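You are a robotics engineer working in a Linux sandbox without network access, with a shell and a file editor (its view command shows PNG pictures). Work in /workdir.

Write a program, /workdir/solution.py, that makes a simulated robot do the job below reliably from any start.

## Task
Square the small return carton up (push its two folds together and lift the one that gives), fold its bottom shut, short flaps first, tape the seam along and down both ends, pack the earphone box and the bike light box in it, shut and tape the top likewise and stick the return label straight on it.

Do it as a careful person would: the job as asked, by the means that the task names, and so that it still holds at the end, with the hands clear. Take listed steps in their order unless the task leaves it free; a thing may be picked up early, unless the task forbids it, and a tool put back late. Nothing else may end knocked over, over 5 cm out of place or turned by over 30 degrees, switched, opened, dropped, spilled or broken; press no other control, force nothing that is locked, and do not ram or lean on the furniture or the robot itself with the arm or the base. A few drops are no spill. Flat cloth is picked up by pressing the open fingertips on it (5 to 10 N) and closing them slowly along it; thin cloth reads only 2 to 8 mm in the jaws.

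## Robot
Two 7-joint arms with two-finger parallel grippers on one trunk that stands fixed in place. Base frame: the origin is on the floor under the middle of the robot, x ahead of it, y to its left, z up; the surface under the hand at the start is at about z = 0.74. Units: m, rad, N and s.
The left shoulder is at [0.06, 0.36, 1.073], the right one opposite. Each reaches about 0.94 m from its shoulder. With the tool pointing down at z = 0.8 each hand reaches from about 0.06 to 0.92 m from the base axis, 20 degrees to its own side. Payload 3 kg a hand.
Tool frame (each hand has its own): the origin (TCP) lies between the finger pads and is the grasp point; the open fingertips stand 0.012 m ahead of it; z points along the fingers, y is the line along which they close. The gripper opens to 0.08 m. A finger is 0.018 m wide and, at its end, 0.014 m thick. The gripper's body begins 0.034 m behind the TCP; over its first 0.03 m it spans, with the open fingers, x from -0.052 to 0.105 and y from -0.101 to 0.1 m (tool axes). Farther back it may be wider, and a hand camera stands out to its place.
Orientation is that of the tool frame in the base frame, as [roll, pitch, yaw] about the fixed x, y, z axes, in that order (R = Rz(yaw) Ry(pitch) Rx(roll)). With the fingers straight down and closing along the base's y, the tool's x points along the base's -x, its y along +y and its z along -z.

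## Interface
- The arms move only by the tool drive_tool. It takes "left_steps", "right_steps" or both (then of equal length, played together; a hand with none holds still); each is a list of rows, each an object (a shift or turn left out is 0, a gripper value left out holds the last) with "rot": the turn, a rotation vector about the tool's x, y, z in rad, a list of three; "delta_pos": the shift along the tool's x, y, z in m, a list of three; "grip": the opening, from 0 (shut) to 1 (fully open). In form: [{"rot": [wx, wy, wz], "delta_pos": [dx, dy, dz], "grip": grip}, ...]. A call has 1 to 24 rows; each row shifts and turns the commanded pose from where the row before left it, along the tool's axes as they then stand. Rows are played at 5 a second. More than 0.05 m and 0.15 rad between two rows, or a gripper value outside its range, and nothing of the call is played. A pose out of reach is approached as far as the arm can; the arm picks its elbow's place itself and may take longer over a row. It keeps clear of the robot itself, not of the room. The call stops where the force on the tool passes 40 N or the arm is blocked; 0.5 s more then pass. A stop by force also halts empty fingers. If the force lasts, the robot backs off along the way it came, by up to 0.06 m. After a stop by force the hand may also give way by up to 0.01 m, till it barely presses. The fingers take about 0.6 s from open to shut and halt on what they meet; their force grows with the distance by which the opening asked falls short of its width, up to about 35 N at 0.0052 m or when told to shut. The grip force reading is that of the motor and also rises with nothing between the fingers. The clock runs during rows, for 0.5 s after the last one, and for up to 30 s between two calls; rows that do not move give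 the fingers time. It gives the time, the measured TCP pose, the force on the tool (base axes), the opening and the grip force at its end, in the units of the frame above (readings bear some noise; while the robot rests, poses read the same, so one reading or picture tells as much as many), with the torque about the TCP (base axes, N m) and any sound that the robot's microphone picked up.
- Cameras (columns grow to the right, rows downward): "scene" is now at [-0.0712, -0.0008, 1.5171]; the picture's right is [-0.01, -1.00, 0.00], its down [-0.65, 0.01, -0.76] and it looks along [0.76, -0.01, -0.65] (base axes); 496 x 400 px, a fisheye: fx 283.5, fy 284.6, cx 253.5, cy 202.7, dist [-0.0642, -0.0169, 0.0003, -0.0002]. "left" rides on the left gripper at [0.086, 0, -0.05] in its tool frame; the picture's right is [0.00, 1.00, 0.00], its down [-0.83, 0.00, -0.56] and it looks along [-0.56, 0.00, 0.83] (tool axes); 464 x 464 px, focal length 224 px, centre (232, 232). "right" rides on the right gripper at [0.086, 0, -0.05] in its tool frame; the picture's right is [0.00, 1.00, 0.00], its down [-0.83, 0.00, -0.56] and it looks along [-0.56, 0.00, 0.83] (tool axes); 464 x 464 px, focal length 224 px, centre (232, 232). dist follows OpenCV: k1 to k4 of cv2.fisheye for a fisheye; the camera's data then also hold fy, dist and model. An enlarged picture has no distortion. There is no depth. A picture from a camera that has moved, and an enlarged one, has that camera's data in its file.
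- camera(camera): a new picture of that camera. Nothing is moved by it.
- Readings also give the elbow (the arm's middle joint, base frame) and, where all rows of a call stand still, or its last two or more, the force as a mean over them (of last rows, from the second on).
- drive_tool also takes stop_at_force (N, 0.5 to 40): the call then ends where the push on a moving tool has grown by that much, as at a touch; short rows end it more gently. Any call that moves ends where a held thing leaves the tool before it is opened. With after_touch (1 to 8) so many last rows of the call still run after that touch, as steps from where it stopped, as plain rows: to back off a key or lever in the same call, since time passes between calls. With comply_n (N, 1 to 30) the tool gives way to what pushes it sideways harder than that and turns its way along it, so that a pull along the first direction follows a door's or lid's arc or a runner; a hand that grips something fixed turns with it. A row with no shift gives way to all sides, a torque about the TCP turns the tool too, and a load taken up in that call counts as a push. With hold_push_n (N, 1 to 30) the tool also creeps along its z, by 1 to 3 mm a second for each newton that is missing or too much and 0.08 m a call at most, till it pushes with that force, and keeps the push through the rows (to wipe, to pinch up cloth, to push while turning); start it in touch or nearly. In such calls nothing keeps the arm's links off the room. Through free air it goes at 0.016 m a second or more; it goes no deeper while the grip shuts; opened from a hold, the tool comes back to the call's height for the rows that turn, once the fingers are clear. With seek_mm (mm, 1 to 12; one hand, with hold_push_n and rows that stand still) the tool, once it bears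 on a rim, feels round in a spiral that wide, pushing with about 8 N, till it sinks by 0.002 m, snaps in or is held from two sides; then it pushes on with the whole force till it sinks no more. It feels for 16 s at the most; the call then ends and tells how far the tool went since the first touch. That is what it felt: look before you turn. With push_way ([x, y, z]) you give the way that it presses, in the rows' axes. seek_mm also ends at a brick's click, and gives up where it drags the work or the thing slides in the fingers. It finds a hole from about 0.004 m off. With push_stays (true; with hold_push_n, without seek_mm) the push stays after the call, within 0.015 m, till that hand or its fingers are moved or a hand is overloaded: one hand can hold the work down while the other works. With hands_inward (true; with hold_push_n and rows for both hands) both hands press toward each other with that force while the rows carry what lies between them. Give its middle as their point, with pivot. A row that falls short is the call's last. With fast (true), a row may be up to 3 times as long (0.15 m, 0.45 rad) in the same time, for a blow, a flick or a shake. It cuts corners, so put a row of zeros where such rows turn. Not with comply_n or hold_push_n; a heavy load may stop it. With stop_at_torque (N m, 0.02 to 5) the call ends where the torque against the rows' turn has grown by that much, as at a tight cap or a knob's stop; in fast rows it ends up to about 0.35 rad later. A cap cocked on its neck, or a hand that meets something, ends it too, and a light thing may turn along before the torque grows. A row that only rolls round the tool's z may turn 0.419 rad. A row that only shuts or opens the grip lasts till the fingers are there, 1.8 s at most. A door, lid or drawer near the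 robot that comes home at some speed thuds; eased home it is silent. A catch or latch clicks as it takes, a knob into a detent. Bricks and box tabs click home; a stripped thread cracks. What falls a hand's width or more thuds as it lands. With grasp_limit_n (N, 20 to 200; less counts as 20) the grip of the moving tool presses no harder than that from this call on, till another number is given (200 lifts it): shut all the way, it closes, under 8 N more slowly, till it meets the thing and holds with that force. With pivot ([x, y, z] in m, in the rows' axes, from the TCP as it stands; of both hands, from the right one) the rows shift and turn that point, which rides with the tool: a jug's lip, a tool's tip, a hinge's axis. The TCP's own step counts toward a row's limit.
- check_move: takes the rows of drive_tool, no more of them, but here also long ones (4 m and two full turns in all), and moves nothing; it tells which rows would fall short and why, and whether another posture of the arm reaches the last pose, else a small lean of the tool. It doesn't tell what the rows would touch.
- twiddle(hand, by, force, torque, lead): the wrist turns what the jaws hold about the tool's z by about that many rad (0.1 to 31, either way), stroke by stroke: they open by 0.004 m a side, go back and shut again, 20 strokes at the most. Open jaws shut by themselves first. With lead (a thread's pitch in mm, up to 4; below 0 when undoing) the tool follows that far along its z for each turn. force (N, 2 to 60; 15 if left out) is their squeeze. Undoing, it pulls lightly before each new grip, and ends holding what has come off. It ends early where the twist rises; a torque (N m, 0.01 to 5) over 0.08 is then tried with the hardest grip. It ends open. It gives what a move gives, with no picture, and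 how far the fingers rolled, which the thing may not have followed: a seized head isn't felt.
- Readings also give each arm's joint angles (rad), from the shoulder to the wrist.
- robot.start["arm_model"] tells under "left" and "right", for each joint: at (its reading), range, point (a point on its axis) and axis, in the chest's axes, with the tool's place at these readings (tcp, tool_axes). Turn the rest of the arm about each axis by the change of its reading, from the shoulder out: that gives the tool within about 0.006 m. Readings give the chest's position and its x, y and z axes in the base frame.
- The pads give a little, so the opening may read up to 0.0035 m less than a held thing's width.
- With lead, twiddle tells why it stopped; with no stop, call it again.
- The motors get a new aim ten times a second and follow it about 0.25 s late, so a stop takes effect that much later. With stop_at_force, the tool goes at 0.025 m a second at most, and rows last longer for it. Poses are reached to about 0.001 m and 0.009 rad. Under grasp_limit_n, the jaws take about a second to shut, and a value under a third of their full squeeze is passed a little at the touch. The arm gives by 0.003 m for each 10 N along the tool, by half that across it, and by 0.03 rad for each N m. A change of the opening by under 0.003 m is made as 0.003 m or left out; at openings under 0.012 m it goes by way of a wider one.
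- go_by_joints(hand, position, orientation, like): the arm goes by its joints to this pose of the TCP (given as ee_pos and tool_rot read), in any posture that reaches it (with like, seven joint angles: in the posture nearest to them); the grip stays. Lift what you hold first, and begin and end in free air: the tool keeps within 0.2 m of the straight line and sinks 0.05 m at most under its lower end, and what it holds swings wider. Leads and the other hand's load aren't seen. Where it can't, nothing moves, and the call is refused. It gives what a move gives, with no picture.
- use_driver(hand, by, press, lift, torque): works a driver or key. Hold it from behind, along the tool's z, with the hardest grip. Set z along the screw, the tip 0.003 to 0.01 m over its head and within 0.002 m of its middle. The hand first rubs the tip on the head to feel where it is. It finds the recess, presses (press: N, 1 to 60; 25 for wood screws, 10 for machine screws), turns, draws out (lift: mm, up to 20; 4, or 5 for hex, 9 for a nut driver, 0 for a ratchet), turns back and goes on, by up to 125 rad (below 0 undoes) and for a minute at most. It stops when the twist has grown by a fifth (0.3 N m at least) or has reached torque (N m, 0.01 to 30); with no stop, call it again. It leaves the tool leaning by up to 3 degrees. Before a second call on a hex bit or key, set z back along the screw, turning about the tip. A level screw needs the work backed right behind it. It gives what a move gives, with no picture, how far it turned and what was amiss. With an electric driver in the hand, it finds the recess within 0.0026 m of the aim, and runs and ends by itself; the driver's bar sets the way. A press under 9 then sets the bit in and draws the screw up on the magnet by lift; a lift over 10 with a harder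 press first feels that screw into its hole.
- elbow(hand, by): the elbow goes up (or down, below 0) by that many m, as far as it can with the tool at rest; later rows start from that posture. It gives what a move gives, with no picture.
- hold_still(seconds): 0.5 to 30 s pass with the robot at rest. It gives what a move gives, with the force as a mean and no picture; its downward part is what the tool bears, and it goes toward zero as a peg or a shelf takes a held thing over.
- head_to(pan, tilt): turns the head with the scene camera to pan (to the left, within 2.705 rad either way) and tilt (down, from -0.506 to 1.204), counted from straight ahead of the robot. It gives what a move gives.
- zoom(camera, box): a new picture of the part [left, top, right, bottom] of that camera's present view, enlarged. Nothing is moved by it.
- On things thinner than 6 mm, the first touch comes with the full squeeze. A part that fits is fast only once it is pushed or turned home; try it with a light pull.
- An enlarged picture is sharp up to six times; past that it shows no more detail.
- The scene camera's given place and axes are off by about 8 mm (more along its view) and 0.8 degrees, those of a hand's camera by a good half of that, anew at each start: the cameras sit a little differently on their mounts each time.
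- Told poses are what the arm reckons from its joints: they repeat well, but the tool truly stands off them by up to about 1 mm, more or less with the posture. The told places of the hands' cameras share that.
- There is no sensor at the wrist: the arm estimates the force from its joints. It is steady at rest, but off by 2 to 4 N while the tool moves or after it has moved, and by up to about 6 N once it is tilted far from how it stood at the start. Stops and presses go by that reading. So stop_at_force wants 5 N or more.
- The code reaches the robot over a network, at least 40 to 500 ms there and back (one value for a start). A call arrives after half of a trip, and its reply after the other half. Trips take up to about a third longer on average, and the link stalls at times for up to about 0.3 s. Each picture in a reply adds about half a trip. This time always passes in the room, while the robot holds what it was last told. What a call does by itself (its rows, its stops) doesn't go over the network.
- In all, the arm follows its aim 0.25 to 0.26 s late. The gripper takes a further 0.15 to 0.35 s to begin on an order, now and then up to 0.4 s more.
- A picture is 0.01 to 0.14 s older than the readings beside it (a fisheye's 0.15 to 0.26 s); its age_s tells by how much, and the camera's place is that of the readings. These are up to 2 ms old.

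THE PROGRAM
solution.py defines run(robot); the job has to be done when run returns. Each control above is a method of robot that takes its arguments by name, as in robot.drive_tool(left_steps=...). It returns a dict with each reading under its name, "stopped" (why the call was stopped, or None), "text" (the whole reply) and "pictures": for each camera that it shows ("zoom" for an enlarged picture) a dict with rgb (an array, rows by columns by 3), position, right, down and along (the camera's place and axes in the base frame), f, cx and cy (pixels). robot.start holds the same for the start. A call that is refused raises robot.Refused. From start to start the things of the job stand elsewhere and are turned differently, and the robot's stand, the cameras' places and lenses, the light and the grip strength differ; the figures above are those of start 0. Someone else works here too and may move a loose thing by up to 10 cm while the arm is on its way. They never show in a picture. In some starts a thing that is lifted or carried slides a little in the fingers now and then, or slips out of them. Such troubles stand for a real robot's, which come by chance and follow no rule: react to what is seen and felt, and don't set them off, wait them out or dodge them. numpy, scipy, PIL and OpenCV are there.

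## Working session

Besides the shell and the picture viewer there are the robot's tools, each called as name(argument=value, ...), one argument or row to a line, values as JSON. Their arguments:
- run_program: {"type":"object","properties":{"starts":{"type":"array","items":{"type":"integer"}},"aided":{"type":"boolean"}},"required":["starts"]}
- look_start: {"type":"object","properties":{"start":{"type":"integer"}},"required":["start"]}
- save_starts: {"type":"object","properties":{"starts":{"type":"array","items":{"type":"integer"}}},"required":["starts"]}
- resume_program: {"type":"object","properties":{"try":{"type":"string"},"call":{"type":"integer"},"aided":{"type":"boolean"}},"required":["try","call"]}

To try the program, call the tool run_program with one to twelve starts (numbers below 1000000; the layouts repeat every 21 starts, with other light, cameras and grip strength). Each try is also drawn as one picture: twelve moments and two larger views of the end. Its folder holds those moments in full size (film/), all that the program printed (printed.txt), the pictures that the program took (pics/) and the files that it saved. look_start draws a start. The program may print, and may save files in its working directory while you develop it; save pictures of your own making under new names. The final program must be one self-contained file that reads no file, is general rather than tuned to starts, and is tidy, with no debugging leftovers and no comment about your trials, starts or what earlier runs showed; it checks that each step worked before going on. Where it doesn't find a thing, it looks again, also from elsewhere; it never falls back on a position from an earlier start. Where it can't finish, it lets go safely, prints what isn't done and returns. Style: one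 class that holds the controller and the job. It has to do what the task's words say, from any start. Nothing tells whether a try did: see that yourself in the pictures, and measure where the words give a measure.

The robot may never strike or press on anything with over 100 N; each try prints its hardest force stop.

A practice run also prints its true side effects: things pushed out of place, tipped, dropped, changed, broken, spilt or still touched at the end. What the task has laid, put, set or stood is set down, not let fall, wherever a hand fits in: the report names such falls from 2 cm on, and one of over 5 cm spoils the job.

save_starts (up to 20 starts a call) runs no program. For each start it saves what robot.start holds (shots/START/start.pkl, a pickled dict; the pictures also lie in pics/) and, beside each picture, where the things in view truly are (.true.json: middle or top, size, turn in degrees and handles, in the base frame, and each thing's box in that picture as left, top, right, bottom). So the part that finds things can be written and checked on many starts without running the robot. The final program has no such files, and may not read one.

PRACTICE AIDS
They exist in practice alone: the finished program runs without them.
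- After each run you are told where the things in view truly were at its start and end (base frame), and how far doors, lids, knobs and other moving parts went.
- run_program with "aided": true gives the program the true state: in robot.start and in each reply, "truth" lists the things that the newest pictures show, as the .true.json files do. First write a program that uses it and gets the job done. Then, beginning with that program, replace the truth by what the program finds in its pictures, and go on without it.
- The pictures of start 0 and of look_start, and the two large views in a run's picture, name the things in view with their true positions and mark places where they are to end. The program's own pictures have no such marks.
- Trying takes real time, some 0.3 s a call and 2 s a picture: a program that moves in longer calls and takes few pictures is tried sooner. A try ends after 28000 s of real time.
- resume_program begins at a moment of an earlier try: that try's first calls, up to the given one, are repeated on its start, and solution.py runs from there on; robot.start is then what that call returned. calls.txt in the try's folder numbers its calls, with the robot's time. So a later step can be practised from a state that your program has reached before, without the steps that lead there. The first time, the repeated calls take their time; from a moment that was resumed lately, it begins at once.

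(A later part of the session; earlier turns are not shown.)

View /workdir/tmp/m.png

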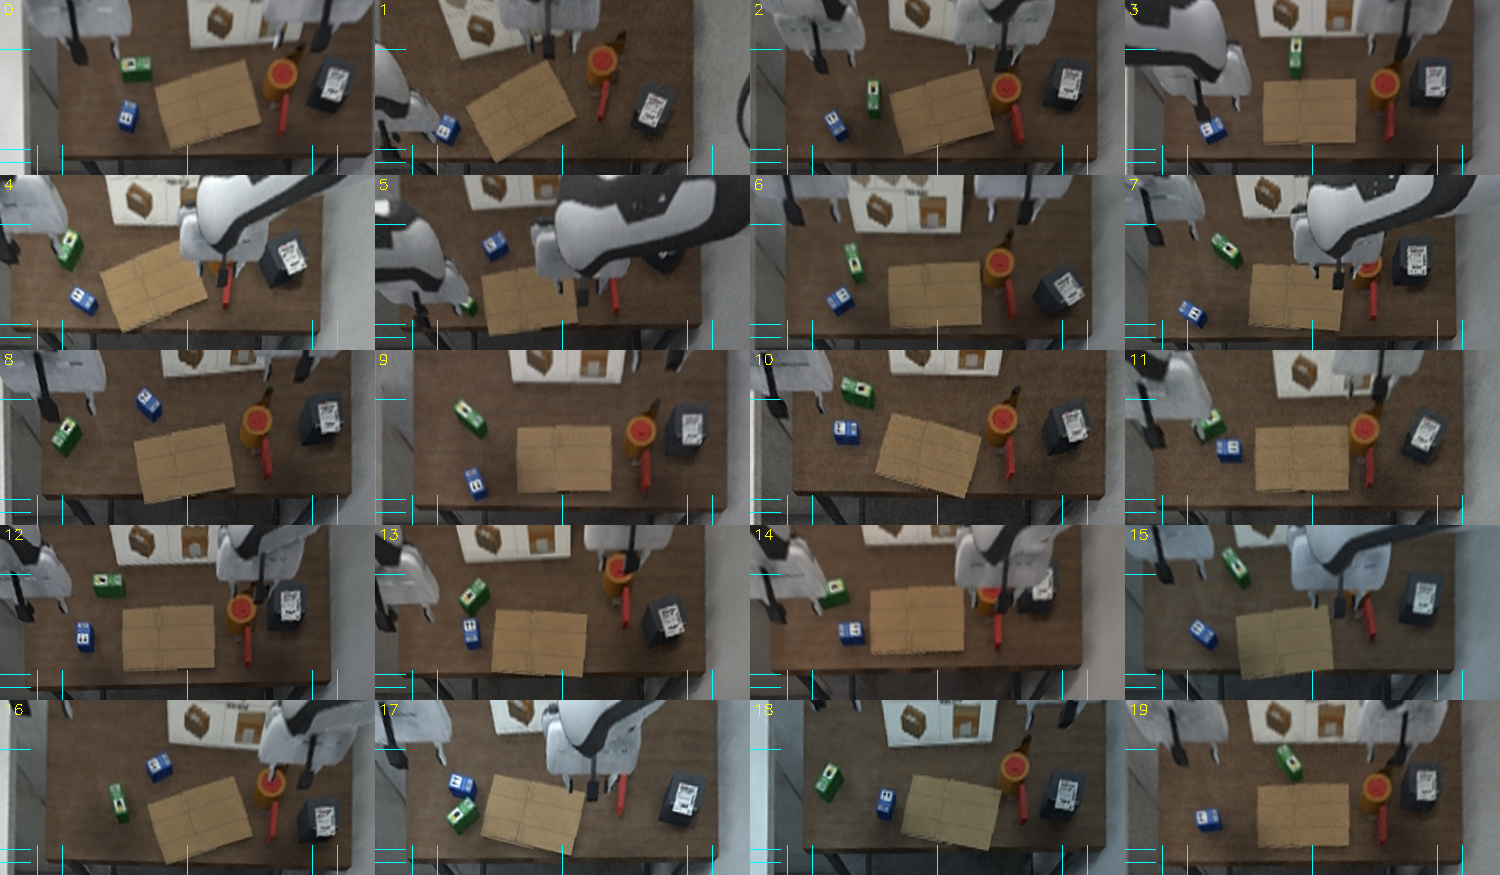

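```bash
cd /workdir; for r in 013 022 023 024 026 029; do echo "== $r"; cut -c1-200 runs/${r}_start3/printed.txt | grep -v TEXT | head -42 | sed 's/ \[(.*//' ; done
```

```text
== 013
[12.5] touch l [0.6954 0.2585 0.7537] F[0.  2.6 1.2] w0.055 | r [ 0.6955 -0.1318  0.7604] F[ 1.1 -1.1 -0.2] w0.055
[14.3]  l [0.696  0.2577 0.7535] F[ 0.  17.9  1.6] w0.055 | r [ 0.6966 -0.1317  0.7599] F[  1.7 -15.7   1.5] w0.055
[17.9] 30 l [0.696  0.2583 0.7545] F[0.6 8.2 2.4] w0.055 | r [ 0.6956 -0.1132  0.8295] F[ 1.5 -5.3 -1.1] w0.055
  TR  bw=149.6 ft=0.2 lw=30.4 in [0.653, 0.136, 0.82] -90.0 []
[21.1] 60 l [0.6953 0.2583 0.7602] F[-0.9  5.2  0.2] w0.055 | r [ 0.6961 -0.0585  0.8855] F[-0.3 -4.5  2.4] w0.055
  TR  bw=116.1 ft=0.2 lw=63.9 in [0.652, 0.13, 0.825] -90.0
[23.9] 90 l [0.6952 0.2559 0.7662] F[-1.1  5.2  0.2] w0.055 q[-0.52  0.93  0.61  1.78  0.4   0.64 -2.01] | r [0.6954 0.0019 0.9046] F[ 0.7 -1.6  1.1] w0.055 q[ 0.56  0.72 -0.08  1.44  0.16  0.94  1.99
  TR  bw=88.3 ft=0.2 lw=91.7 in [0.652, 0.124, 0.829] -90.0
   STOP 26.2 stopped in row 6 (right hand): the force on the tool passed its limit at 49 N (the readings are from after the stop); the commanded pose is now the measured one
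  TR  bw=87.2 ft=0.2 lw=92.8 in [0.652, 0.124, 0.829] -90.0
[27.6] palm l [0.6953 0.2558 0.7659] F[-1.1  4.4  0.8] w0.055 | r [0.6965 0.0056 0.9049] F[1.  0.1 3.4] w0.055
  TR  bw=87.1 ft=0.2 lw=92.9 in [0.652, 0.124, 0.829] -90.0
[29.1] press l [0.6952 0.2559 0.7659] F[-0.9  4.2  0.7] w0.055 | r [0.6965 0.0057 0.9048] F[-0.1 -0.3  8.1] w0.055
  TR  bw=87.1 ft=0.2 lw=92.9 in [0.652, 0.124, 0.829] -90.0
[31.1] left away l [0.6956 0.299  0.7962] F[0.7 1.  0.6] w0.055 | r [0.6965 0.0057 0.9048] F[-0.1  0.   8.3] w0.055
  TR  bb=0.1 bt=0.1 bw=92.8 ft=0.2 lw=87.2 in [0.652, 0.132, 0.818] -90.0
{'name': 'small return carton left wall', 'centre': [0.694, 0.241, 0.819], 'moves': 'turns', 'axis': [-1.0, 0.0, 0.0], 'pivot': [0.694, 0.235, 0.894], 'now': 87.2, 'shut_open': [90.0, 0.0], 'clock': 2
[35.2]  l [0.6204 0.3033 0.9304] F[-0.1 -0.3 -1. ] w0.0 q[ 0.1   0.23  0.01  2.16 -0.02  0.75  0.12] | r [0.6965 0.0058 0.9048] F[0.1 0.3 7.9] w0.055 q[ 0.59  0.75 -0.1   1.4   0.12  0.98  2.02]
== 022
[40.2] 110 r [0.6963 0.0664 0.8967] F[3.  1.2 8.4] w0.055
  TR  bb=0.1 bt=0.1 bw=69.3 ft=0.2 lw=110.7 rw=110.7 in [0.694, 0.133, 0.742] -90.0 []
[42.6] 131 r [0.696  0.1112 0.8656] F[2.4 1.3 1.9] w0.055
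  TR  bb=0.1 bt=0.1 bw=45.9 ft=0.2 lw=134.1 rw=134.1 in [0.652, 0.126, 0.818] -90.0 []
[48.3]  r [0.6962 0.1111 0.8657] F[2.6 1.  1.4] w0.055
[53.9]  r [0.6962 0.1112 0.8657] F[2.7 1.1 1.3] w0.055
[59.5]  r [0.6962 0.1112 0.8657] F[2.9 1.1 1.4] w0.055
[65.2]  r [0.6963 0.1112 0.8657] F[3.  1.  1.5] w0.055
[68.2] 92 r [0.6965 0.018  0.9049] F[0.6 2.9 5.8] w0.055
  TR  bb=0.1 bt=0.1 bw=84.5 fb=0.1 ft=0.2 lw=95.5 in [0.652, 0.123, 0.818] -90.0 []
  TR  bb=0.1 bt=0.1 bw=88.7 fb=0.1 ft=0.2 lw=91.3 in [0.652, 0.123, 0.818] -90.0 []
  TR  bb=0.1 bt=0.1 bw=88.7 fb=0.1 ft=0.2 lw=91.3 in [0.652, 0.123, 0.818] -90.0 []
== 023
None
[98.5]  l [0.6212 0.4501 0.9983] F[0.6 0.9 0.2] w0.0 q[-0.07  0.14 -0.09  2.08  0.02  0.92 -0.18] | r [0.5199 0.1266 0.93  ] F[ 1.  -3.7  2. ] w0.0499 q[ 1.33  0.6  -0.3   2.   -1.93  1.18  1.13]
[105.9] pinch r [0.5891 0.127  0.8954] F[ 0.3 -2.7  1.7] w0.0035
21.3
  TR  bb=0.2 bt=0.1 bw=89 fb=0.1 ft=0.2 lw=91 rw=91 in [0.652, 0.124, 0.819] -90.0 []
[108.1] 15 r [0.6082 0.1278 0.9594] F[ 1.8 -1.5 -0.5] w0.0035 q[ 1.11  0.58 -0.29  1.81 -1.84  0.8   0.87]
  TR  bb=0.4 bt=0.1 bw=90.3 fb=0.1 ft=0.2 lb=-0 lt=-0 lw=89.7 rb=0 rt=0 rw=89.7 in [0.648, 0.127, 0.869] -90.0
[110.6] 30 r [0.6271 0.1273 1.0186] F[ 1.  -2.2 -1.7] w0.0035 q[ 0.97  0.48 -0.22  1.74 -1.44  0.6   0.4 ]
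  TR  bb=0.4 bt=0.1 bw=91 fb=0.1 ft=0.2 lb=-0 lt=-0 lw=89 rb=0 rt=0 rw=89 in [0.643, 0.129, 0.92] -90.0
[113.6] 60 r [0.6738 0.1277 1.0553] F[ 0.9  0.1 -1.2] w0.0035 q[ 0.64  0.58  0.11  1.41 -0.57  0.82 -0.52]
  TR  bb=-0.6 bt=0.1 bw=91.9 fb=0.1 ft=0.2 lb=-0 lt=-0 lw=88.1 rb=0 rt=0 rw=88.1 in [0.64, 0.132, 0.961] -90.0
[116.1] 90 r [0.7127 0.1269 1.019 ] F[ 0.8  0.5 -0.2] w0.0035 q[ 0.61  1.11  0.18  0.48 -0.25  1.46 -0.87]
  TR  bb=-2 bt=0.1 bw=92.7 fb=0.1 ft=0.2 lb=-0 lt=-0 lw=87.3 rb=0 rt=0 rw=87.3 in [0.646, 0.133, 0.943] -90.0
[118.6] down r [0.7179 0.1266 0.9808] F[0.6 1.8 1. ] w0.0035
  TR  bb=2.6 bt=0.1 bw=92.8 fb=0.1 ft=2.3 lb=-0 lt=-0 lw=87.2 rb=0 rt=0 rw=87.2 in [0.649, 0.133, 0.912] -90.0
  TR  bb=1.4 bt=0.1 bw=92.9 fb=0.1 ft=1.5 lb=-0 lt=-0 lw=87.1 rb=0 rt=0 rw=87.1 in [0.664, 0.133, 0.906] -90.0
== 024
[129.5]  l [0.6644 0.3238 0.9562] F[ 0.5 -0.1  0.6] w0.0796 q[ 0.06  0.3   0.    1.98 -0.    0.87  0.07] | r [ 0.6649 -0.0668  0.9549] F[1.8 1.  0.7] w0.08 q[ 0.7   0.51 -0.29  1.69  0.17  0.97  0.35]
[132.5] (0.04, 0.035) l [0.6645 0.2825 0.9558] F[-0.6  9.4  0. ] w0.0788 | r [ 0.6652 -0.0253  0.9542] F[ 0.9 -7.  -0.7] w0.0792
  TR  bb=1.4 bt=0.5 bw=90.6 fb=0.1 ft=1.5 lb=24.2 lw=89.4 rb=19.9 rw=89.4 in [0.664, 0.131, 0.909] -90.0 []
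[134.7] (0.022, 0.035) l [0.6651 0.2624 0.9563] F[0.  7.  1.7] w0.0792 | r [ 0.6654 -0.0061  0.9547] F[ 0.5 -6.3 -0.6] w0.0792
  TR  bb=1.4 bt=0.5 bw=90.2 fb=0.1 ft=1.4 lb=54.1 lw=89.8 rb=34 rw=89.8 in [0.664, 0.131, 0.909] -90.0 []
[136.9] (0.022, 0.015) l [0.6649 0.2588 0.9392] F[ 0.9 -1.2  5.3] w0.08 | r [ 0.6655 -0.0014  0.942 ] F[ 1.2  1.  10.8] w0.08
  TR  bb=1.4 bt=0.7 bw=90.3 fb=0.1 ft=1.1 lb=71.2 lw=89.7 rb=44.5 rw=89.7 in [0.664, 0.131, 0.909] -90.0 []
[138.8] (0.022, 0.0035) l [0.6647 0.2584 0.9281] F[ 1.6 -2.6  5.5] w0.08 | r [0.6652 0.0003 0.9317] F[ 0.   3.9 12.7] w0.08
  TR  bb=1.4 bt=0.5 bw=90.3 fb=0.1 ft=1.2 lb=82.9 lw=89.7 rb=63.1 rw=89.7 in [0.664, 0.131, 0.909] -90.0 []
[140.6] (0.022, -0.005) l [0.6649 0.2581 0.9252] F[-1.  -3.1 17.5] w0.08 | r [0.6647 0.0016 0.9228] F[ 3.6  8.4 11.2] w0.08
  TR  bb=1.4 bt=0.5 bw=90.3 fb=1 ft=1.3 lb=86 lw=89.7 rb=83.9 rw=89.7 in [0.664, 0.131, 0.909] -90.0 []
[142.4] (0.022, -0.012) l [0.6656 0.2579 0.9235] F[-0.9 -2.3 25.1] w0.08 | r [0.665  0.0019 0.9205] F[ 2.4  8.3 17.1] w0.08
  TR  bb=1.4 bt=0.6 bw=90.3 fb=1.6 ft=1.2 lb=88.1 lw=89.7 rb=90.7 rw=89.7 in [0.664, 0.131, 0.909] -90.0 []
  TR free bb=1.4 bt=0.5 bw=90.5 fb=1.5 ft=1.3 lb=49.4 lw=89.5 rb=48.8 rw=89.5 in [0.664, 0.131, 0.909] -90.0 []
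[169.1]  l [0.6647 0.2605 0.9114] F[ 2.  -1.3  5.3] w0.08 | r [ 0.665  -0.0016  0.9134] F[ 0.5  3.8 11.3] w0.08
  TR  bb=1.4 bt=0.7 bw=90.6 fb=1.5 ft=1.1 lb=110.6 lw=89.4 rb=120.2 rw=89.4 in [0.664, 0.131, 0.909] -90.0 []
  TR free20 bb=1.4 bt=0.6 bw=90.8 fb=1.5 ft=1.2 lb=66.1 lw=89.2 rb=72.2 rw=89.2 in [0.664, 0.131, 0.909] -90.0 []
[205.4]  l [0.6646 0.2617 0.912 ] F[0.1 0.6 5.6] w0.0796 | r [ 0.665  -0.0028  0.9141] F[-0.6  0.2 10.9] w0.08
  TR  bb=1.4 bt=1.1 bw=90.9 fb=1.4 ft=0.6 lb=110.8 lw=89.1 rb=118.8 rw=89.1 in [0.664, 0.131, 0.909] -90.0 []
  TR free50 bb=1.4 bt=0.6 bw=91.2 fb=1.4 ft=1.1 lb=66.3 lw=88.8 rb=72.2 rw=88.8 in [0.664, 0.131, 0.909] -90.0 []
  TR later bb=1.4 bt=0.6 bw=91.2 fb=1.4 ft=1.1 lb=66.3 lw=88.8 rb=72.2 rw=88.8 in [0.664, 0.131, 0.909] -90.0 []
== 026
None
[255.8]  l [0.5496 0.4198 1.1007] F[ 1.6  0.8 -0.4] w0.0796 q[-0.03 -0.18 -0.09  2.2  -0.02  1.13 -0.11] | r [ 0.4792 -0.039   0.9639] F[-0.1 -4.5  4.2] w0.0293 q[ 1.19  0.28 -0.17  2.41 -1.76  1.43 -
[259.6]  l [ 0.6617 -0.0319  1.0482] F[-1.3  0.6  1.2] w0.0796 q[0.35 0.52 0.17 1.46 0.39 1.12 1.59] | r [ 0.4793 -0.0394  0.964 ] F[ 0.5 -3.9  2.6] w0.0293 q[ 1.19  0.28 -0.17  2.41 -1.76  1.43 -0.43
[262.4] H0.03 l [ 0.6618 -0.0319  0.9578] F[0.6 1.8 1.1] w0.0796
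  TR  bb=1 bt=0.9 bw=92.4 ft=1 lb=66.2 lw=87.6 rb=72.1 rw=87.6 in [0.664, -0.019, 0.906] -18.0 []
[264.0] H0.01 l [ 0.6622 -0.0317  0.9378] F[-0.4  2.   2.7] w0.0796
  TR  bb=1 bt=0.9 bw=92.4 ft=1 lb=79.9 lw=87.6 rb=79.7 rw=87.6 in [0.663, -0.018, 0.906] -18.0 []
[265.3] H0 l [ 0.6617 -0.0317  0.9284] F[0.5 2.4 4.1] w0.0796
  TR  bb=1 bt=0.9 bw=92.4 ft=1 lb=87.2 lw=87.6 rb=87.1 rw=87.6 in [0.662, -0.018, 0.906] -18.0 []
[270.8] pinch l [ 0.6615 -0.0319  0.9284] F[-0.5  2.2  4.2] w0.0796 | r [ 0.5476 -0.0623  0.9643] F[ 0.7 -4.8  4.2] w0.0035
  TR  bb=1 bt=0.9 bw=92.4 fb=-0.2 ft=1 lb=87.2 lw=87.6 rb=87.1 rw=87.6 in [0.662, -0.018, 0.906] -18.0 []
[272.6] 10 l [ 0.6615 -0.0317  0.9277] F[0.  2.5 3.8] w0.0796 | r [ 0.5507 -0.054   0.9635] F[-1.4 -6.   5.6] w0.0035
[0.75, 0.28, 0.51]
  TR  bb=1 bt=1.1 bw=92.4 fb=9.3 ft=1 lb=87.7 lw=87.6 rb=87.7 rw=87.6 in [0.663, -0.018, 0.906] -18.0 []
[274.8] 25 l [ 0.6615 -0.0318  0.9279] F[0.3 3.  3.6] w0.0796 | r [ 0.5547 -0.0416  0.9606] F[-1.  -8.3  6. ] w0.0035
[0.75, 0.06, 0.68]
  TR  bb=1 bt=1.5 bw=92.1 fb=22.4 ft=1 lb=87.7 lw=87.9 rb=87.6 rw=87.9 in [0.663, -0.017, 0.906] -18.0 []
[276.5] 35 l [ 0.6614 -0.032   0.9277] F[-0.2  1.9  3.1] w0.0796 | r [ 0.5575 -0.0346  0.956 ] F[-0.7 -4.5  7.6] w0.0035
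[0.97, 0.22, 0.29]
  TR  bb=1 bt=1.7 bw=92 fb=32.3 ft=1 lb=87.8 lw=88 rb=87.6 rw=88 in [0.663, -0.017, 0.906] -18.0 []
[278.3] 45 l [ 0.6614 -0.0319  0.9276] F[-0.5  2.1  2.7] w0.0796 | r [ 0.5597 -0.027   0.9504] F[-0.2 -6.4  7.3] w0.0035
[0.86, 0.16, 0.66]
  TR  bb=1 bt=1.7 bw=91.9 fb=42.7 ft=0.9 lb=88.2 lw=88.1 rb=87.8 rw=88.1 in [0.663, -0.018, 0.906] -18.0 []
[281.6] out l [ 0.6653 -0.0197  1.0438] F[-0.1 -0.1  1.4] w0.0796 | r [ 0.5594 -0.0269  0.9503] F[-0.5 -5.9  6.4] w0.0035
  TR  bb=1 bt=1.4 bw=91.9 fb=43.1 ft=0.9 lb=88.2 lw=88.1 rb=84.3 rw=88.1 in [0.663, -0.018, 0.906] -18.0 []
[283.4] 55 l [ 0.6651 -0.0198  1.045 ] F[-0.2 -0.1  1.5] w0.0796 | r [ 0.5615 -0.0216  0.9437] F[-1.4 -4.5  6.1] w0.0035
[1.02, 0.3, 0.61]
  TR  bb=1 bt=0.7 bw=92 fb=53.1 ft=0.9 lb=88.6 lw=88 rb=85.8 rw=88 in [0.663, -0.018, 0.906] -18.0 []
[285.1] 65 l [ 0.6652 -0.0198  1.045 ] F[-0.3 -0.2  1.5] w0.0796 | r [ 0.5627 -0.0171  0.9358] F[ 0.  -3.   5.5] w0.0035
[1.11, 0.2, 0.44]
  TR  bb=1 bt=0.6 bw=92 fb=63.2 ft=0.9 lb=88.9 lw=88 rb=87 rw=88 in [0.663, -0.018, 0.906] -18.0 []
== 029
42.1
[291.8]  l [0.6778 0.0342 0.975 ] F[-0.7  0.6  0.8] w0.0796 q[ 0.3   0.56  0.23  1.53 -0.15  1.06  0.25] | r [ 0.5626 -0.0171  0.9364] F[ 0.  -2.6  5.3] w0.0031 q[ 1.16  0.5  -0.27  2.16 -1.81  1.31 -
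[293.9] 20 l [0.6688 0.0063 0.9731] F[1.1 7.3 5.1] w0.08 | r [ 0.5628 -0.019   0.9348] F[-2.8 -8.   3.4] w0.0031
  TR  bb=12 bt=-0.3 bw=91.5 fb=64.3 lb=88.7 lw=88.5 rb=87.3 rw=88.5 in [0.663, -0.021, 0.906] -19.0 []
[296.0] 45 l [ 0.6644 -0.0089  0.9623] F[1.6 5.3 9.7] w0.08 | r [ 0.5629 -0.0189  0.9348] F[-1.9 -7.1  3.5] w0.0031
  TR  bb=33.8 bt=-0.6 bw=91.5 fb=64.4 lb=88.7 lw=88.5 rb=87.4 rw=88.5 in [0.663, -0.022, 0.906] -19.0 []
[298.2] 65 l [ 0.6615 -0.0172  0.9491] F[1.6 2.1 9.8] w0.08 | r [ 0.5636 -0.0173  0.9358] F[ 0.5 -3.4  3.3] w0.0031
  TR  bb=56.3 bt=0.1 bw=91.4 fb=63.9 lb=88.6 lw=88.6 rb=88.3 rw=88.6 in [0.664, -0.02, 0.907] -19.0 []
  TR released bb=56.4 bt=1 bw=91.6 fb=60 lb=88.6 lw=88.4 rb=88.5 rw=88.4 in [0.663, -0.02, 0.906] -19.0 []
[303.6] 80 l [ 0.6613 -0.0191  0.9428] F[-1.4  2.3 16.2] w0.0796 | r [0.4944 0.0056 0.9348] F[ 1.9 -4.8  3.5] w0.0125
  TR  bb=64.9 bt=0.4 bw=91.6 fb=66.6 lb=88.8 lw=88.4 rb=88.8 rw=88.4 in [0.663, -0.021, 0.906] -19.0 []
[305.4] press l [ 0.6617 -0.0184  0.9326] F[-0.8  1.4 17.4] w0.0788 | r [0.4944 0.0056 0.9348] F[ 2.  -4.8  3.5] w0.0125
  TR  bb=79 bt=0.4 bw=91.6 fb=80.3 lb=89.3 lw=88.4 rb=89.3 rw=88.4 in [0.663, -0.021, 0.906] -19.0 []
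[312.5]  l [ 0.6617 -0.0182  0.9301] F[ 0.9  1.1 13.4] w0.0792 q[ 0.38  0.65  0.23  1.51 -0.18  1.    0.34] | r [ 0.5313 -0.2601  1.0038] F[0.1 0.9 1.3] w0.0125 q[ 2.7  -0.14 -2.62  2.08 -2.84 -0.57 -
clock: 316.5
left_ee_pos: [0.6616, -0.0183, 0.9298]
left_tool_rot: [3.136, 0.009, 2.824]
left_ft_force: [0.8, 1.0, 13.1]
left_mean force: [0.87, 0.92, 13.06]
left_torque: [-0.02, -0.02, 0.05]
left_grip_width: 0.0792
left_finger_force: 0.1
left_joint angles: [0.377, 0.653, 0.234, 1.508, -0.176, 0.995, 0.342]
left_elbow: [0.2909, 0.2477, 1.2751]
right_ee_pos: [0.5906, -0.2608, 0.9434]
right_tool_rot: [2.719, 0.229, 2.684]
right_ft_force: [0.5, -0.2, -0.9]
right_mean force: [0.34, 0.27, -0.18]
right_torque: [0.21, -0.13, 0.04]
right_grip_width: 0.0
right_finger_force: 32.5
right_joint angles: [2.847, -0.389, -2.758, 1.906, -2.875, -0.49, -2.911]
right_elbow: [0.2511, -0.386, 1.3361]
right joints allow a turn about the tool's z of: [4.887, -0.698]
chest position: [-0.0001, -0.0002, 1.0731]
chest axes: [[1.0, 0.0, 0.0002], [0.0, 1.0, 0.0], [-0.0002, 0.0, 1.0]]
head pan, tilt: [0.051, 0.749]
stops so far: 1, the hardest at 49 N
[317.9]  l [ 0.6615 -0.0181  0.9297] F[ 1.   1.3 12.8] w0.0792 | r [ 0.5662 -0.2785  0.9996] F[-0.6 -0.1  0.1] w0.0
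[321.1]  l [ 0.6615 -0.018   0.9297] F[ 0.6  0.8 12.9] w0.0792 q[ 0.38  0.65  0.23  1.51 -0.18  0.99  0.34] | r [ 0.6103 -0.2231  0.9243] F[ 0.3 -1.8  0.2] w0.0 q[ 2.86 -0.48 -2.7   1.85 -2.88 -0.43 -
[322.4]  l [ 0.6615 -0.018   0.9296] F[ 1.2  1.3 12.4] w0.0792 q[ 0.38  0.65  0.23  1.51 -0.18  0.99  0.34] | r [ 0.6231 -0.2256  0.9306] F[ 0.4 -1.5  0.3] w0.0 q[ 2.85 -0.51 -2.7   1.79 -2.87 -0.46 -
  TR  bb=83.9 bw=91.6 fb=84.9 ft=1 lb=89.5 lw=88.4 rb=89.5 rw=88.4 in [0.663, -0.02, 0.906] -19.0 []
```

```bash
cd /workdir; for r in 031 032 035; do echo "== $r"; cut -c1-170 runs/${r}_start3/printed.txt | sed 's/ \[(.*//; s/TEXT [0-9.]* //' | grep -v "^ *\['right joints\|^ *\['left joints" | head -64 ; done; awk '/^def run/{f=1} f' runs/031_start3/solution.py
```

```text
== 031
[332.8] start l [ 0.6615 -0.0183  0.9294] F[-0.3  2.4 12.8] w0.0792 q[ 0.38  0.65  0.23  1.51 -0.18  1.    0.34] | r [ 0.8929 -0.0957  1.0323] F[-1.  -3.9 -6.9] w0.0218 q
  TR  bb=90 bw=91.7 fb=90 ft=0.9 lb=89.7 lw=88.3 rb=89.7 rw=88.3 in [0.619, -0.007, 0.906] -19.0 []
[336.4] 0.135 roller [ 0.1346 -0.0002 -0.045 ] F [ 0.9178 -3.2799 -5.    ] T [ 0.574  -0.1619  0.1   ] Fl [ 4.4533  0.5815 18.3   ]
[337.8] 0.128 roller [ 0.1277 -0.0001 -0.0458] F [ 3.2785 -2.1497 -7.2   ] T [ 0.9733 -0.2466  0.49  ] Fl [ 4.4239  0.3599 18.3   ]
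[339.0] 0.124 roller [ 0.1234  0.0003 -0.0454] F [ 0.6605 -2.8397 -6.5   ] T [ 0.8609 -0.0737  0.18  ] Fl [ 4.3913  0.4544 18.3   ]
[340.2] 0.12 roller [ 0.1191  0.0004 -0.045 ] F [ 0.8202 -2.9962 -5.8   ] T [ 0.6822 -0.2305  0.39  ] Fl [ 4.2967  0.4219 18.3   ]
[341.4] 0.116 roller [ 0.1153  0.0001 -0.0452] F [ 1.4651 -4.2548 -6.2   ] T [ 0.7758 -0.103   0.23  ] Fl [ 4.3587  0.549  18.3   ]
[344.4] up roller [ 0.1159  0.     -0.0049] F [ 1.2528 -5.174  -7.6   ] T [ 0.6558 -0.1232 -0.05  ] Fl [ 4.3587  0.549  18.3   ]
  TR  bb=90 bw=91.7 fb=90 ft=0.9 lb=89.7 lw=88.3 rb=89.7 rw=88.3 in [0.619, -0.007, 0.906] -19.0 []
[349.7] edge roller [ 0.1124 -0.0011  0.0123] F [ 0.4    -2.0833 -5.5   ] T [0.6761 0.0636 0.02  ] Fl [ 4.1696  0.4839 18.3   ]
  TR  bb=90.1 bw=91.7 fb=90.1 ft=0.9 lb=89.8 lw=88.3 rb=89.8 rw=88.3 in [0.619, -0.007, 0.906] -19.0 []
[353.4] top roller [ 0.0691 -0.0015  0.0112] F [ 1.7006 -2.4815 -6.8   ] T [ 0.6878 -0.1545  0.29  ] Fl [ 4.0425  0.5459 18.1   ]
  TR  bb=90.1 bw=91.7 fb=90.1 ft=0.9 lb=89.8 lw=88.3 rb=89.8 rw=88.3 in [0.619, -0.007, 0.906] -19.0 []
    ['heard: rip']
[357.0] top roller [ 0.0284 -0.0009  0.0121] F [ 3.0011 -2.8798 -0.5   ] T [0.9595 0.1929 0.43  ] Fl [ 4.6549 -0.6182 18.2   ]
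  TR  bb=90.3 bw=91.7 fb=90.3 ft=0.9 lb=90 lw=88.3 rb=90 rw=88.3 in [0.619, -0.007, 0.906] -19.0 []
  TR left off bb=90.3 bw=91.7 fb=90.2 ft=0.8 lb=90 lw=88.3 rb=90 rw=88.3 in [0.619, -0.007, 0.906] -19.0 []
    ['heard: rip']
[367.9] top roller [-0.0635 -0.0005  0.0124] F [ 0.693  -2.9342  1.5   ] T [0.4369 0.2668 0.14  ] Fl [-0.372  -0.7627  0.1   ]
  TR  bb=90.1 bw=91.7 fb=90.1 ft=0.8 lb=89.8 lw=88.3 rb=89.8 rw=88.3 in [0.619, -0.007, 0.906] -19.0 []
== 032
[369.5] start l [0.5673 0.1978 1.0412] F[-0.5 -0.5  0.2] w0.0796 q[ 0.12 -0.01  0.19  2.16  0.    1.   -0.03] | r [ 0.6697 -0.021   1.1082] F[-0.4 -3.   1.3] w0.0218 q[-0
[376.9] top roller [-0.0559  0.0013  0.0117] F [ 3.0693 -3.3852  6.8   ] T [ 0.5377 -0.3331  0.22  ] Fl [-0.3457 -0.2248  0.7   ]
[380.3]  l [0.6897 0.0746 0.9922] F[-0.5  2.3  1.9] w0.0796 q[-0.01  0.56  0.39  1.58  0.36  1.08 -1.75] | r [0.5632 0.0154 1.1202] F[-0.4 -1.5  7.2] w0.0218 q[-0.1   0.0
[381.9]  l [0.6787 0.043  0.9329] F[0.3 2.7 2.6] w0.0796 | r [0.5634 0.0153 1.1202] F[ 1.6 -1.6  5.2] w0.0218
[383.7]  l [0.6786 0.0431 0.9289] F[-3.4  4.  14. ] w0.0796 | r [0.5631 0.0155 1.1202] F[ 2.  -1.4  4.5] w0.0218
  TR  bb=90.2 bt=0.7 bw=91.7 fb=90.2 ft=0.6 lb=89.9 lw=88.3 rb=89.9 rw=88.3 in [0.619, -0.006, 0.906] -19.0 []
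    ['heard: rip']
[391.6] edge roller [-0.11    0.0002  0.0106] F [ 0.5427 -3.7263  2.8   ] T [ 0.5061 -0.3334  0.15  ] Fl [-3.914   2.4597 13.5   ]
  TR  bb=90.3 bt=0.7 bw=91.7 fb=90.3 ft=0.6 lb=90 lw=88.3 rb=90 rw=88.3 in [0.619, -0.006, 0.906] -19.0 []
[401.1] round roller [-0.1177  0.0014  0.0034] F [-2.4334 -3.3762  1.6   ] T [ 0.419  -0.4797  0.13  ] Fl [-1.9222  2.511  13.4   ]
[401.1]  l [0.6792 0.0431 0.9286] F[-1.   3.  13.4] w0.0796 q[ 0.04  0.64  0.4   1.62  0.36  0.93 -1.75] | r [0.3517 0.088  1.0207] F[-3.4 -2.4  1.6] w0.0218 q[ 0.06 -0.0
[405.0] down roller [-0.117   0.0012 -0.0547] F [ 1.7982 -2.7652 -4.5   ] T [0.6403 0.1676 0.33  ] Fl [ 0.9237  2.5391 12.6   ]
  TR  bb=90.3 bw=91.7 fb=90.3 ft=0.3 lb=89.9 lw=88.3 rb=90 rw=88.3 in [0.626, -0.009, 0.906] -17.0 []
[405.0]  l [0.6808 0.0434 0.9286] F[ 1.7  2.1 12.6] w0.0796 q[ 0.04  0.65  0.4   1.62  0.36  0.93 -1.75] | r [0.3541 0.0867 0.9657] F[ 0.8 -3.2 -4.5] w0.0222 q[ 0.04  0.1
[407.9] 50 roller [-0.1159  0.0009 -0.0535] F [-0.8167 -3.7713 -6.    ] T [ 0.8347  0.3403 -0.08  ] Fl [ 0.9237  2.5391 12.4   ]
[409.7] 42 roller [-0.1164  0.0019 -0.054 ] F [ 0.0776 -1.454  -8.2   ] T [0.9734 0.0602 0.11  ] Fl [ 0.8291  2.5065 12.4   ]
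    ['heard: snap']
[411.3] 36 roller [-0.1168  0.0005 -0.0541] F [ 0.6279 -2.7451 -6.7   ] T [0.9634 0.1202 0.16  ] Fl [ 1.0508  2.4771 12.2   ]
[412.9] 30 roller [-0.1195  0.0021 -0.0542] F [-6.1008 -3.4756 -2.6   ] T [ 0.6555  0.5536 -0.05  ] Fl [ 1.429   2.6073 12.    ]
[414.5] 24 roller [-0.1253  0.003  -0.0524] F [-11.712   -5.3019   2.3   ] T [1.0628 0.9371 0.17  ] Fl [ 2.4722  2.6492 11.6   ]
  TR  bb=90.2 bt=0.1 bw=91.7 fb=90.2 ft=0.3 lb=89.9 lw=88.3 rb=89.9 rw=88.3 in [0.626, -0.008, 0.906] -17.0 []
[418.2] off roller [-0.1568  0.0016 -0.0544] F [ 1.3611 -3.3388 -6.    ] T [0.8153 0.0586 0.11  ] Fl [ 1.0508  2.4771 12.3   ]
  TR  bb=90.2 bt=0.1 bw=91.7 fb=90.2 ft=0.3 lb=89.9 lw=88.3 rb=89.9 rw=88.3 in [0.626, -0.008, 0.906] -17.0 []
[421.9] off roller [-0.1678  0.0016  0.0455] F [ 0.9736 -2.5203 -8.    ] T [ 0.9962 -0.006   0.34  ] Fl [ 0.3858  2.5654 12.4   ]
  TR  bb=90.2 bt=0.1 bw=91.7 fb=90.2 ft=0.3 lb=89.9 lw=88.3 rb=89.9 rw=88.3 in [0.626, -0.008, 0.906] -17.0 []
== 035
  carton [0.624, -0.007, 0.906] -17.0
[428.8] hold [-0.1517 -0.001   0.0393] F [ 0.9 -2.1 -6.2] Ty 0.11 Fl [-4.2  1.1 13.4] 0.0222
[431.8] top [-0.101  -0.0003  0.0111] F [ 0.7 -3.1 -2.1] Ty -0.17 Fl [-3.3  0.8 13. ] 0.0218
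[434.4] edge [-0.1148 -0.0016  0.0093] F [ 2.1 -1.3 -4.2] Ty 0.18 Fl [-3.3  0.7 13.1] 0.0218
[436.7] round [-0.1177 -0.0017  0.0087] F [ 0.8 -2.9 -5.8] Ty 0.1 Fl [-3.2  0.8 13. ] 0.0218
[439.1] round [-0.1204 -0.0004  0.0057] F [ 1.4 -3.8 -6.2] Ty 0.02 Fl [-3.2  0.9 12.9] 0.0218
[441.5] round [-0.1211 -0.0013  0.0024] F [-0.  -4.1 -5.5] Ty 0.28 Fl [-3.3  0.9 12.9] 0.0218
[443.5] down [-0.1209 -0.0013 -0.0158] F [ 1.1 -2.1 -4.1] Ty 0.19 Fl [-3.   0.9 12.9] 0.0218
[445.3] down [-0.1208 -0.0009 -0.0316] F [-0.2 -2.6 -5.4] Ty 0.3 Fl [-2.6  1.  12.8] 0.0218
[447.1] down [-0.1209 -0.0007 -0.0458] F [ 0.7 -3.8 -3.5] Ty 0.15 Fl [-2.9  0.8 13. ] 0.0218
[448.9] down [-0.121  -0.0016 -0.0614] F [ 0.4 -2.1 -6.1] Ty 0.22 Fl [-2.8  0.9 13. ] 0.0218
  carton [0.625, -0.008, 0.906] -17.0
[452.4] cut [-0.1241 -0.0004 -0.06  ] F [-5.5 -5.4 -2.4] Ty 0.36 Fl [ 0.4  0.2 12. ] 0.0222
  carton [0.626, -0.008, 0.906] -16.0
[466.3] hold [-0.0069 -0.1931  0.0941] F [ 0.8 -2.8 -5.3] Ty -0.14 Fl [-5.3  1.4 12.3] 0.0218
[472.6] behind [ 0.1395 -0.0004 -0.0519] F [-0.1 -2.  -5.1] Ty -0.29 Fl [-2.   0.5 11.4] 0.0218
[472.6]  l [ 0.5979 -0.0007  0.926 ] F[-1.8  1.  11.4] w0.0796 q[ 0.47  0.46  0.13  1.83 -0.08  0.85  0.37] | r [ 0.8691 -0.0757  1.0211] F[-0.6 -1.9 -5.1] w0.0218 q[-0.0
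[474.4] 0.127 [ 0.1264 -0.0004 -0.0524] F [ 1.8 -1.3 -5.1] Ty -0.27 Fl [-1.8  0.5 11.4] 0.0218
[475.6] 0.123 [ 0.1257 -0.0008 -0.0533] F [ 5.5 -2.5 -5.5] Ty -0.58 Fl [-2.2  0.3 11.5] 0.0218
[476.8] 0.119 [ 0.1253 -0.0011 -0.0544] F [ 6.8 -2.  -6.5] Ty -1.07 Fl [-2.3  0.3 11.7] 0.0218
[478.0] 0.115 [ 0.1227 -0.0015 -0.055 ] F [ 8.4 -2.8 -6. ] Ty -1.11 Fl [-3.6  0.4 11.8] 0.0222
[479.2] 0.111 [ 0.1193 -0.0019 -0.0546] F [ 9.1 -1.2 -5.5] Ty -1.36 Fl [-3.7  0.7 11.7] 0.0222
    ['heard: rip']
[481.0] up [ 0.1185 -0.0023 -0.0412] F [ 6.7 -4.3 -7.2] Ty -1.29 Fl [-4.2  0.7 12.1] 0.0226
    ['heard: rip']
[482.8] up [ 0.1184 -0.0026 -0.0255] F [ 6.6 -3.7 -8.1] Ty -1.18 Fl [-4.2  0.7 12.1] 0.0226
    ['heard: rip']
[484.6] up [ 0.1181 -0.0024 -0.01  ] F [ 7.6 -3.  -6.3] Ty -1.31 Fl [-4.3  0.8 12.1] 0.0226
    ['heard: rip']
[488.6] edge [ 0.1141 -0.0001  0.0084] F [ 4.7 -3.4 -3.2] Ty -0.38 Fl [-3.7  0.5 11.8] 0.0222
[491.2] top [ 0.0974 -0.0016  0.0122] F [13.7 -4.5  9.1] Ty -1.49 Fl [-3.6  0.7 11.8] 0.0242
  carton [0.625, -0.008, 0.906] -16.0
    ['heard: rip']
[494.6] top tilt [ 0.093  -0.0033  0.0018] F [10.1 -3.9 -6.5] Ty -1.59 Fl [-6.9  1.1 12.6] 0.0265
    ['heard: rip']
    ['heard: snap']
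def run(robot):
    b=Base(robot)
    b.wait(0.5); b.cmd={h:(b.pos(h),b.rot(h)) for h in HANDS}; b.st('start',q=True)
    C=Rz(-19); c=V(0.663,-0.020,0); zh=0.912
    def W(p,R): return (c+C@np.asarray(p,float),C@R)
    def gp(x,z,lam): R=gunR(lam); return W(V(x,0,zh+z)-R@ROLLER,R)
    def rl(tag):
        p=C.T@(b.pos('right')+b.rot('right')@ROLLER-c)-V(0,0,zh)
        print(f"[{b.r['clock']:.1f}]",tag,'roller',p,'F',C.T@b.force('right'),'T',C.T@np.array(b.r['right_torque']),'Fl',C.T@b.force('left'))
    b.go('left',*W(V(-0.05,0,0.921),DOWN),step=0.01,rest=1); b.tr()
    for x in [0.135,0.128,0.124,0.120,0.116]:
        b.go('right',*gp(x,-0.045,-20),step=0.004,rest=2); rl(x)
    b.go('right',*gp(0.116,-0.005,-20),step=0.004,rest=2); rl('up'); b.tr()
    b.move(right=[gp(0.1135+0.003*np.cos(np.radians(a)),0.0035+0.008*np.sin(np.radians(a)),-20+a/9) for a in range(0,91,10)],step=0.004,rest=2); rl('edge'); b.tr(); b.snap('left','l')
    b.go('right',*gp(0.07,0.0105,-10),step=0.004,rest=2); rl('top'); b.tr(); b.snap('left','l')
    b.go('right',*gp(0.03,0.0105,-10),step=0.004,rest=2); rl('top'); b.tr(); b.snap('left','l'); b.peek('left',c+C@V(0.07,0,zh),80,'lz')
    b.go('left',b.pos('left')+V(0,0,0.03)); b.tr('left off')
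    b.go('left',b.pos('left')+V(-0.05,0.2,0.1)); b.snap('scene','s')
    b.go('right',*gp(-0.06,0.0105,-10),step=0.004,rest=2); rl('top'); b.tr(); pic=b.snap('scene'); b.zoom('scene',b.project(pic,c+V(0,0,zh)),60,'sz')
```

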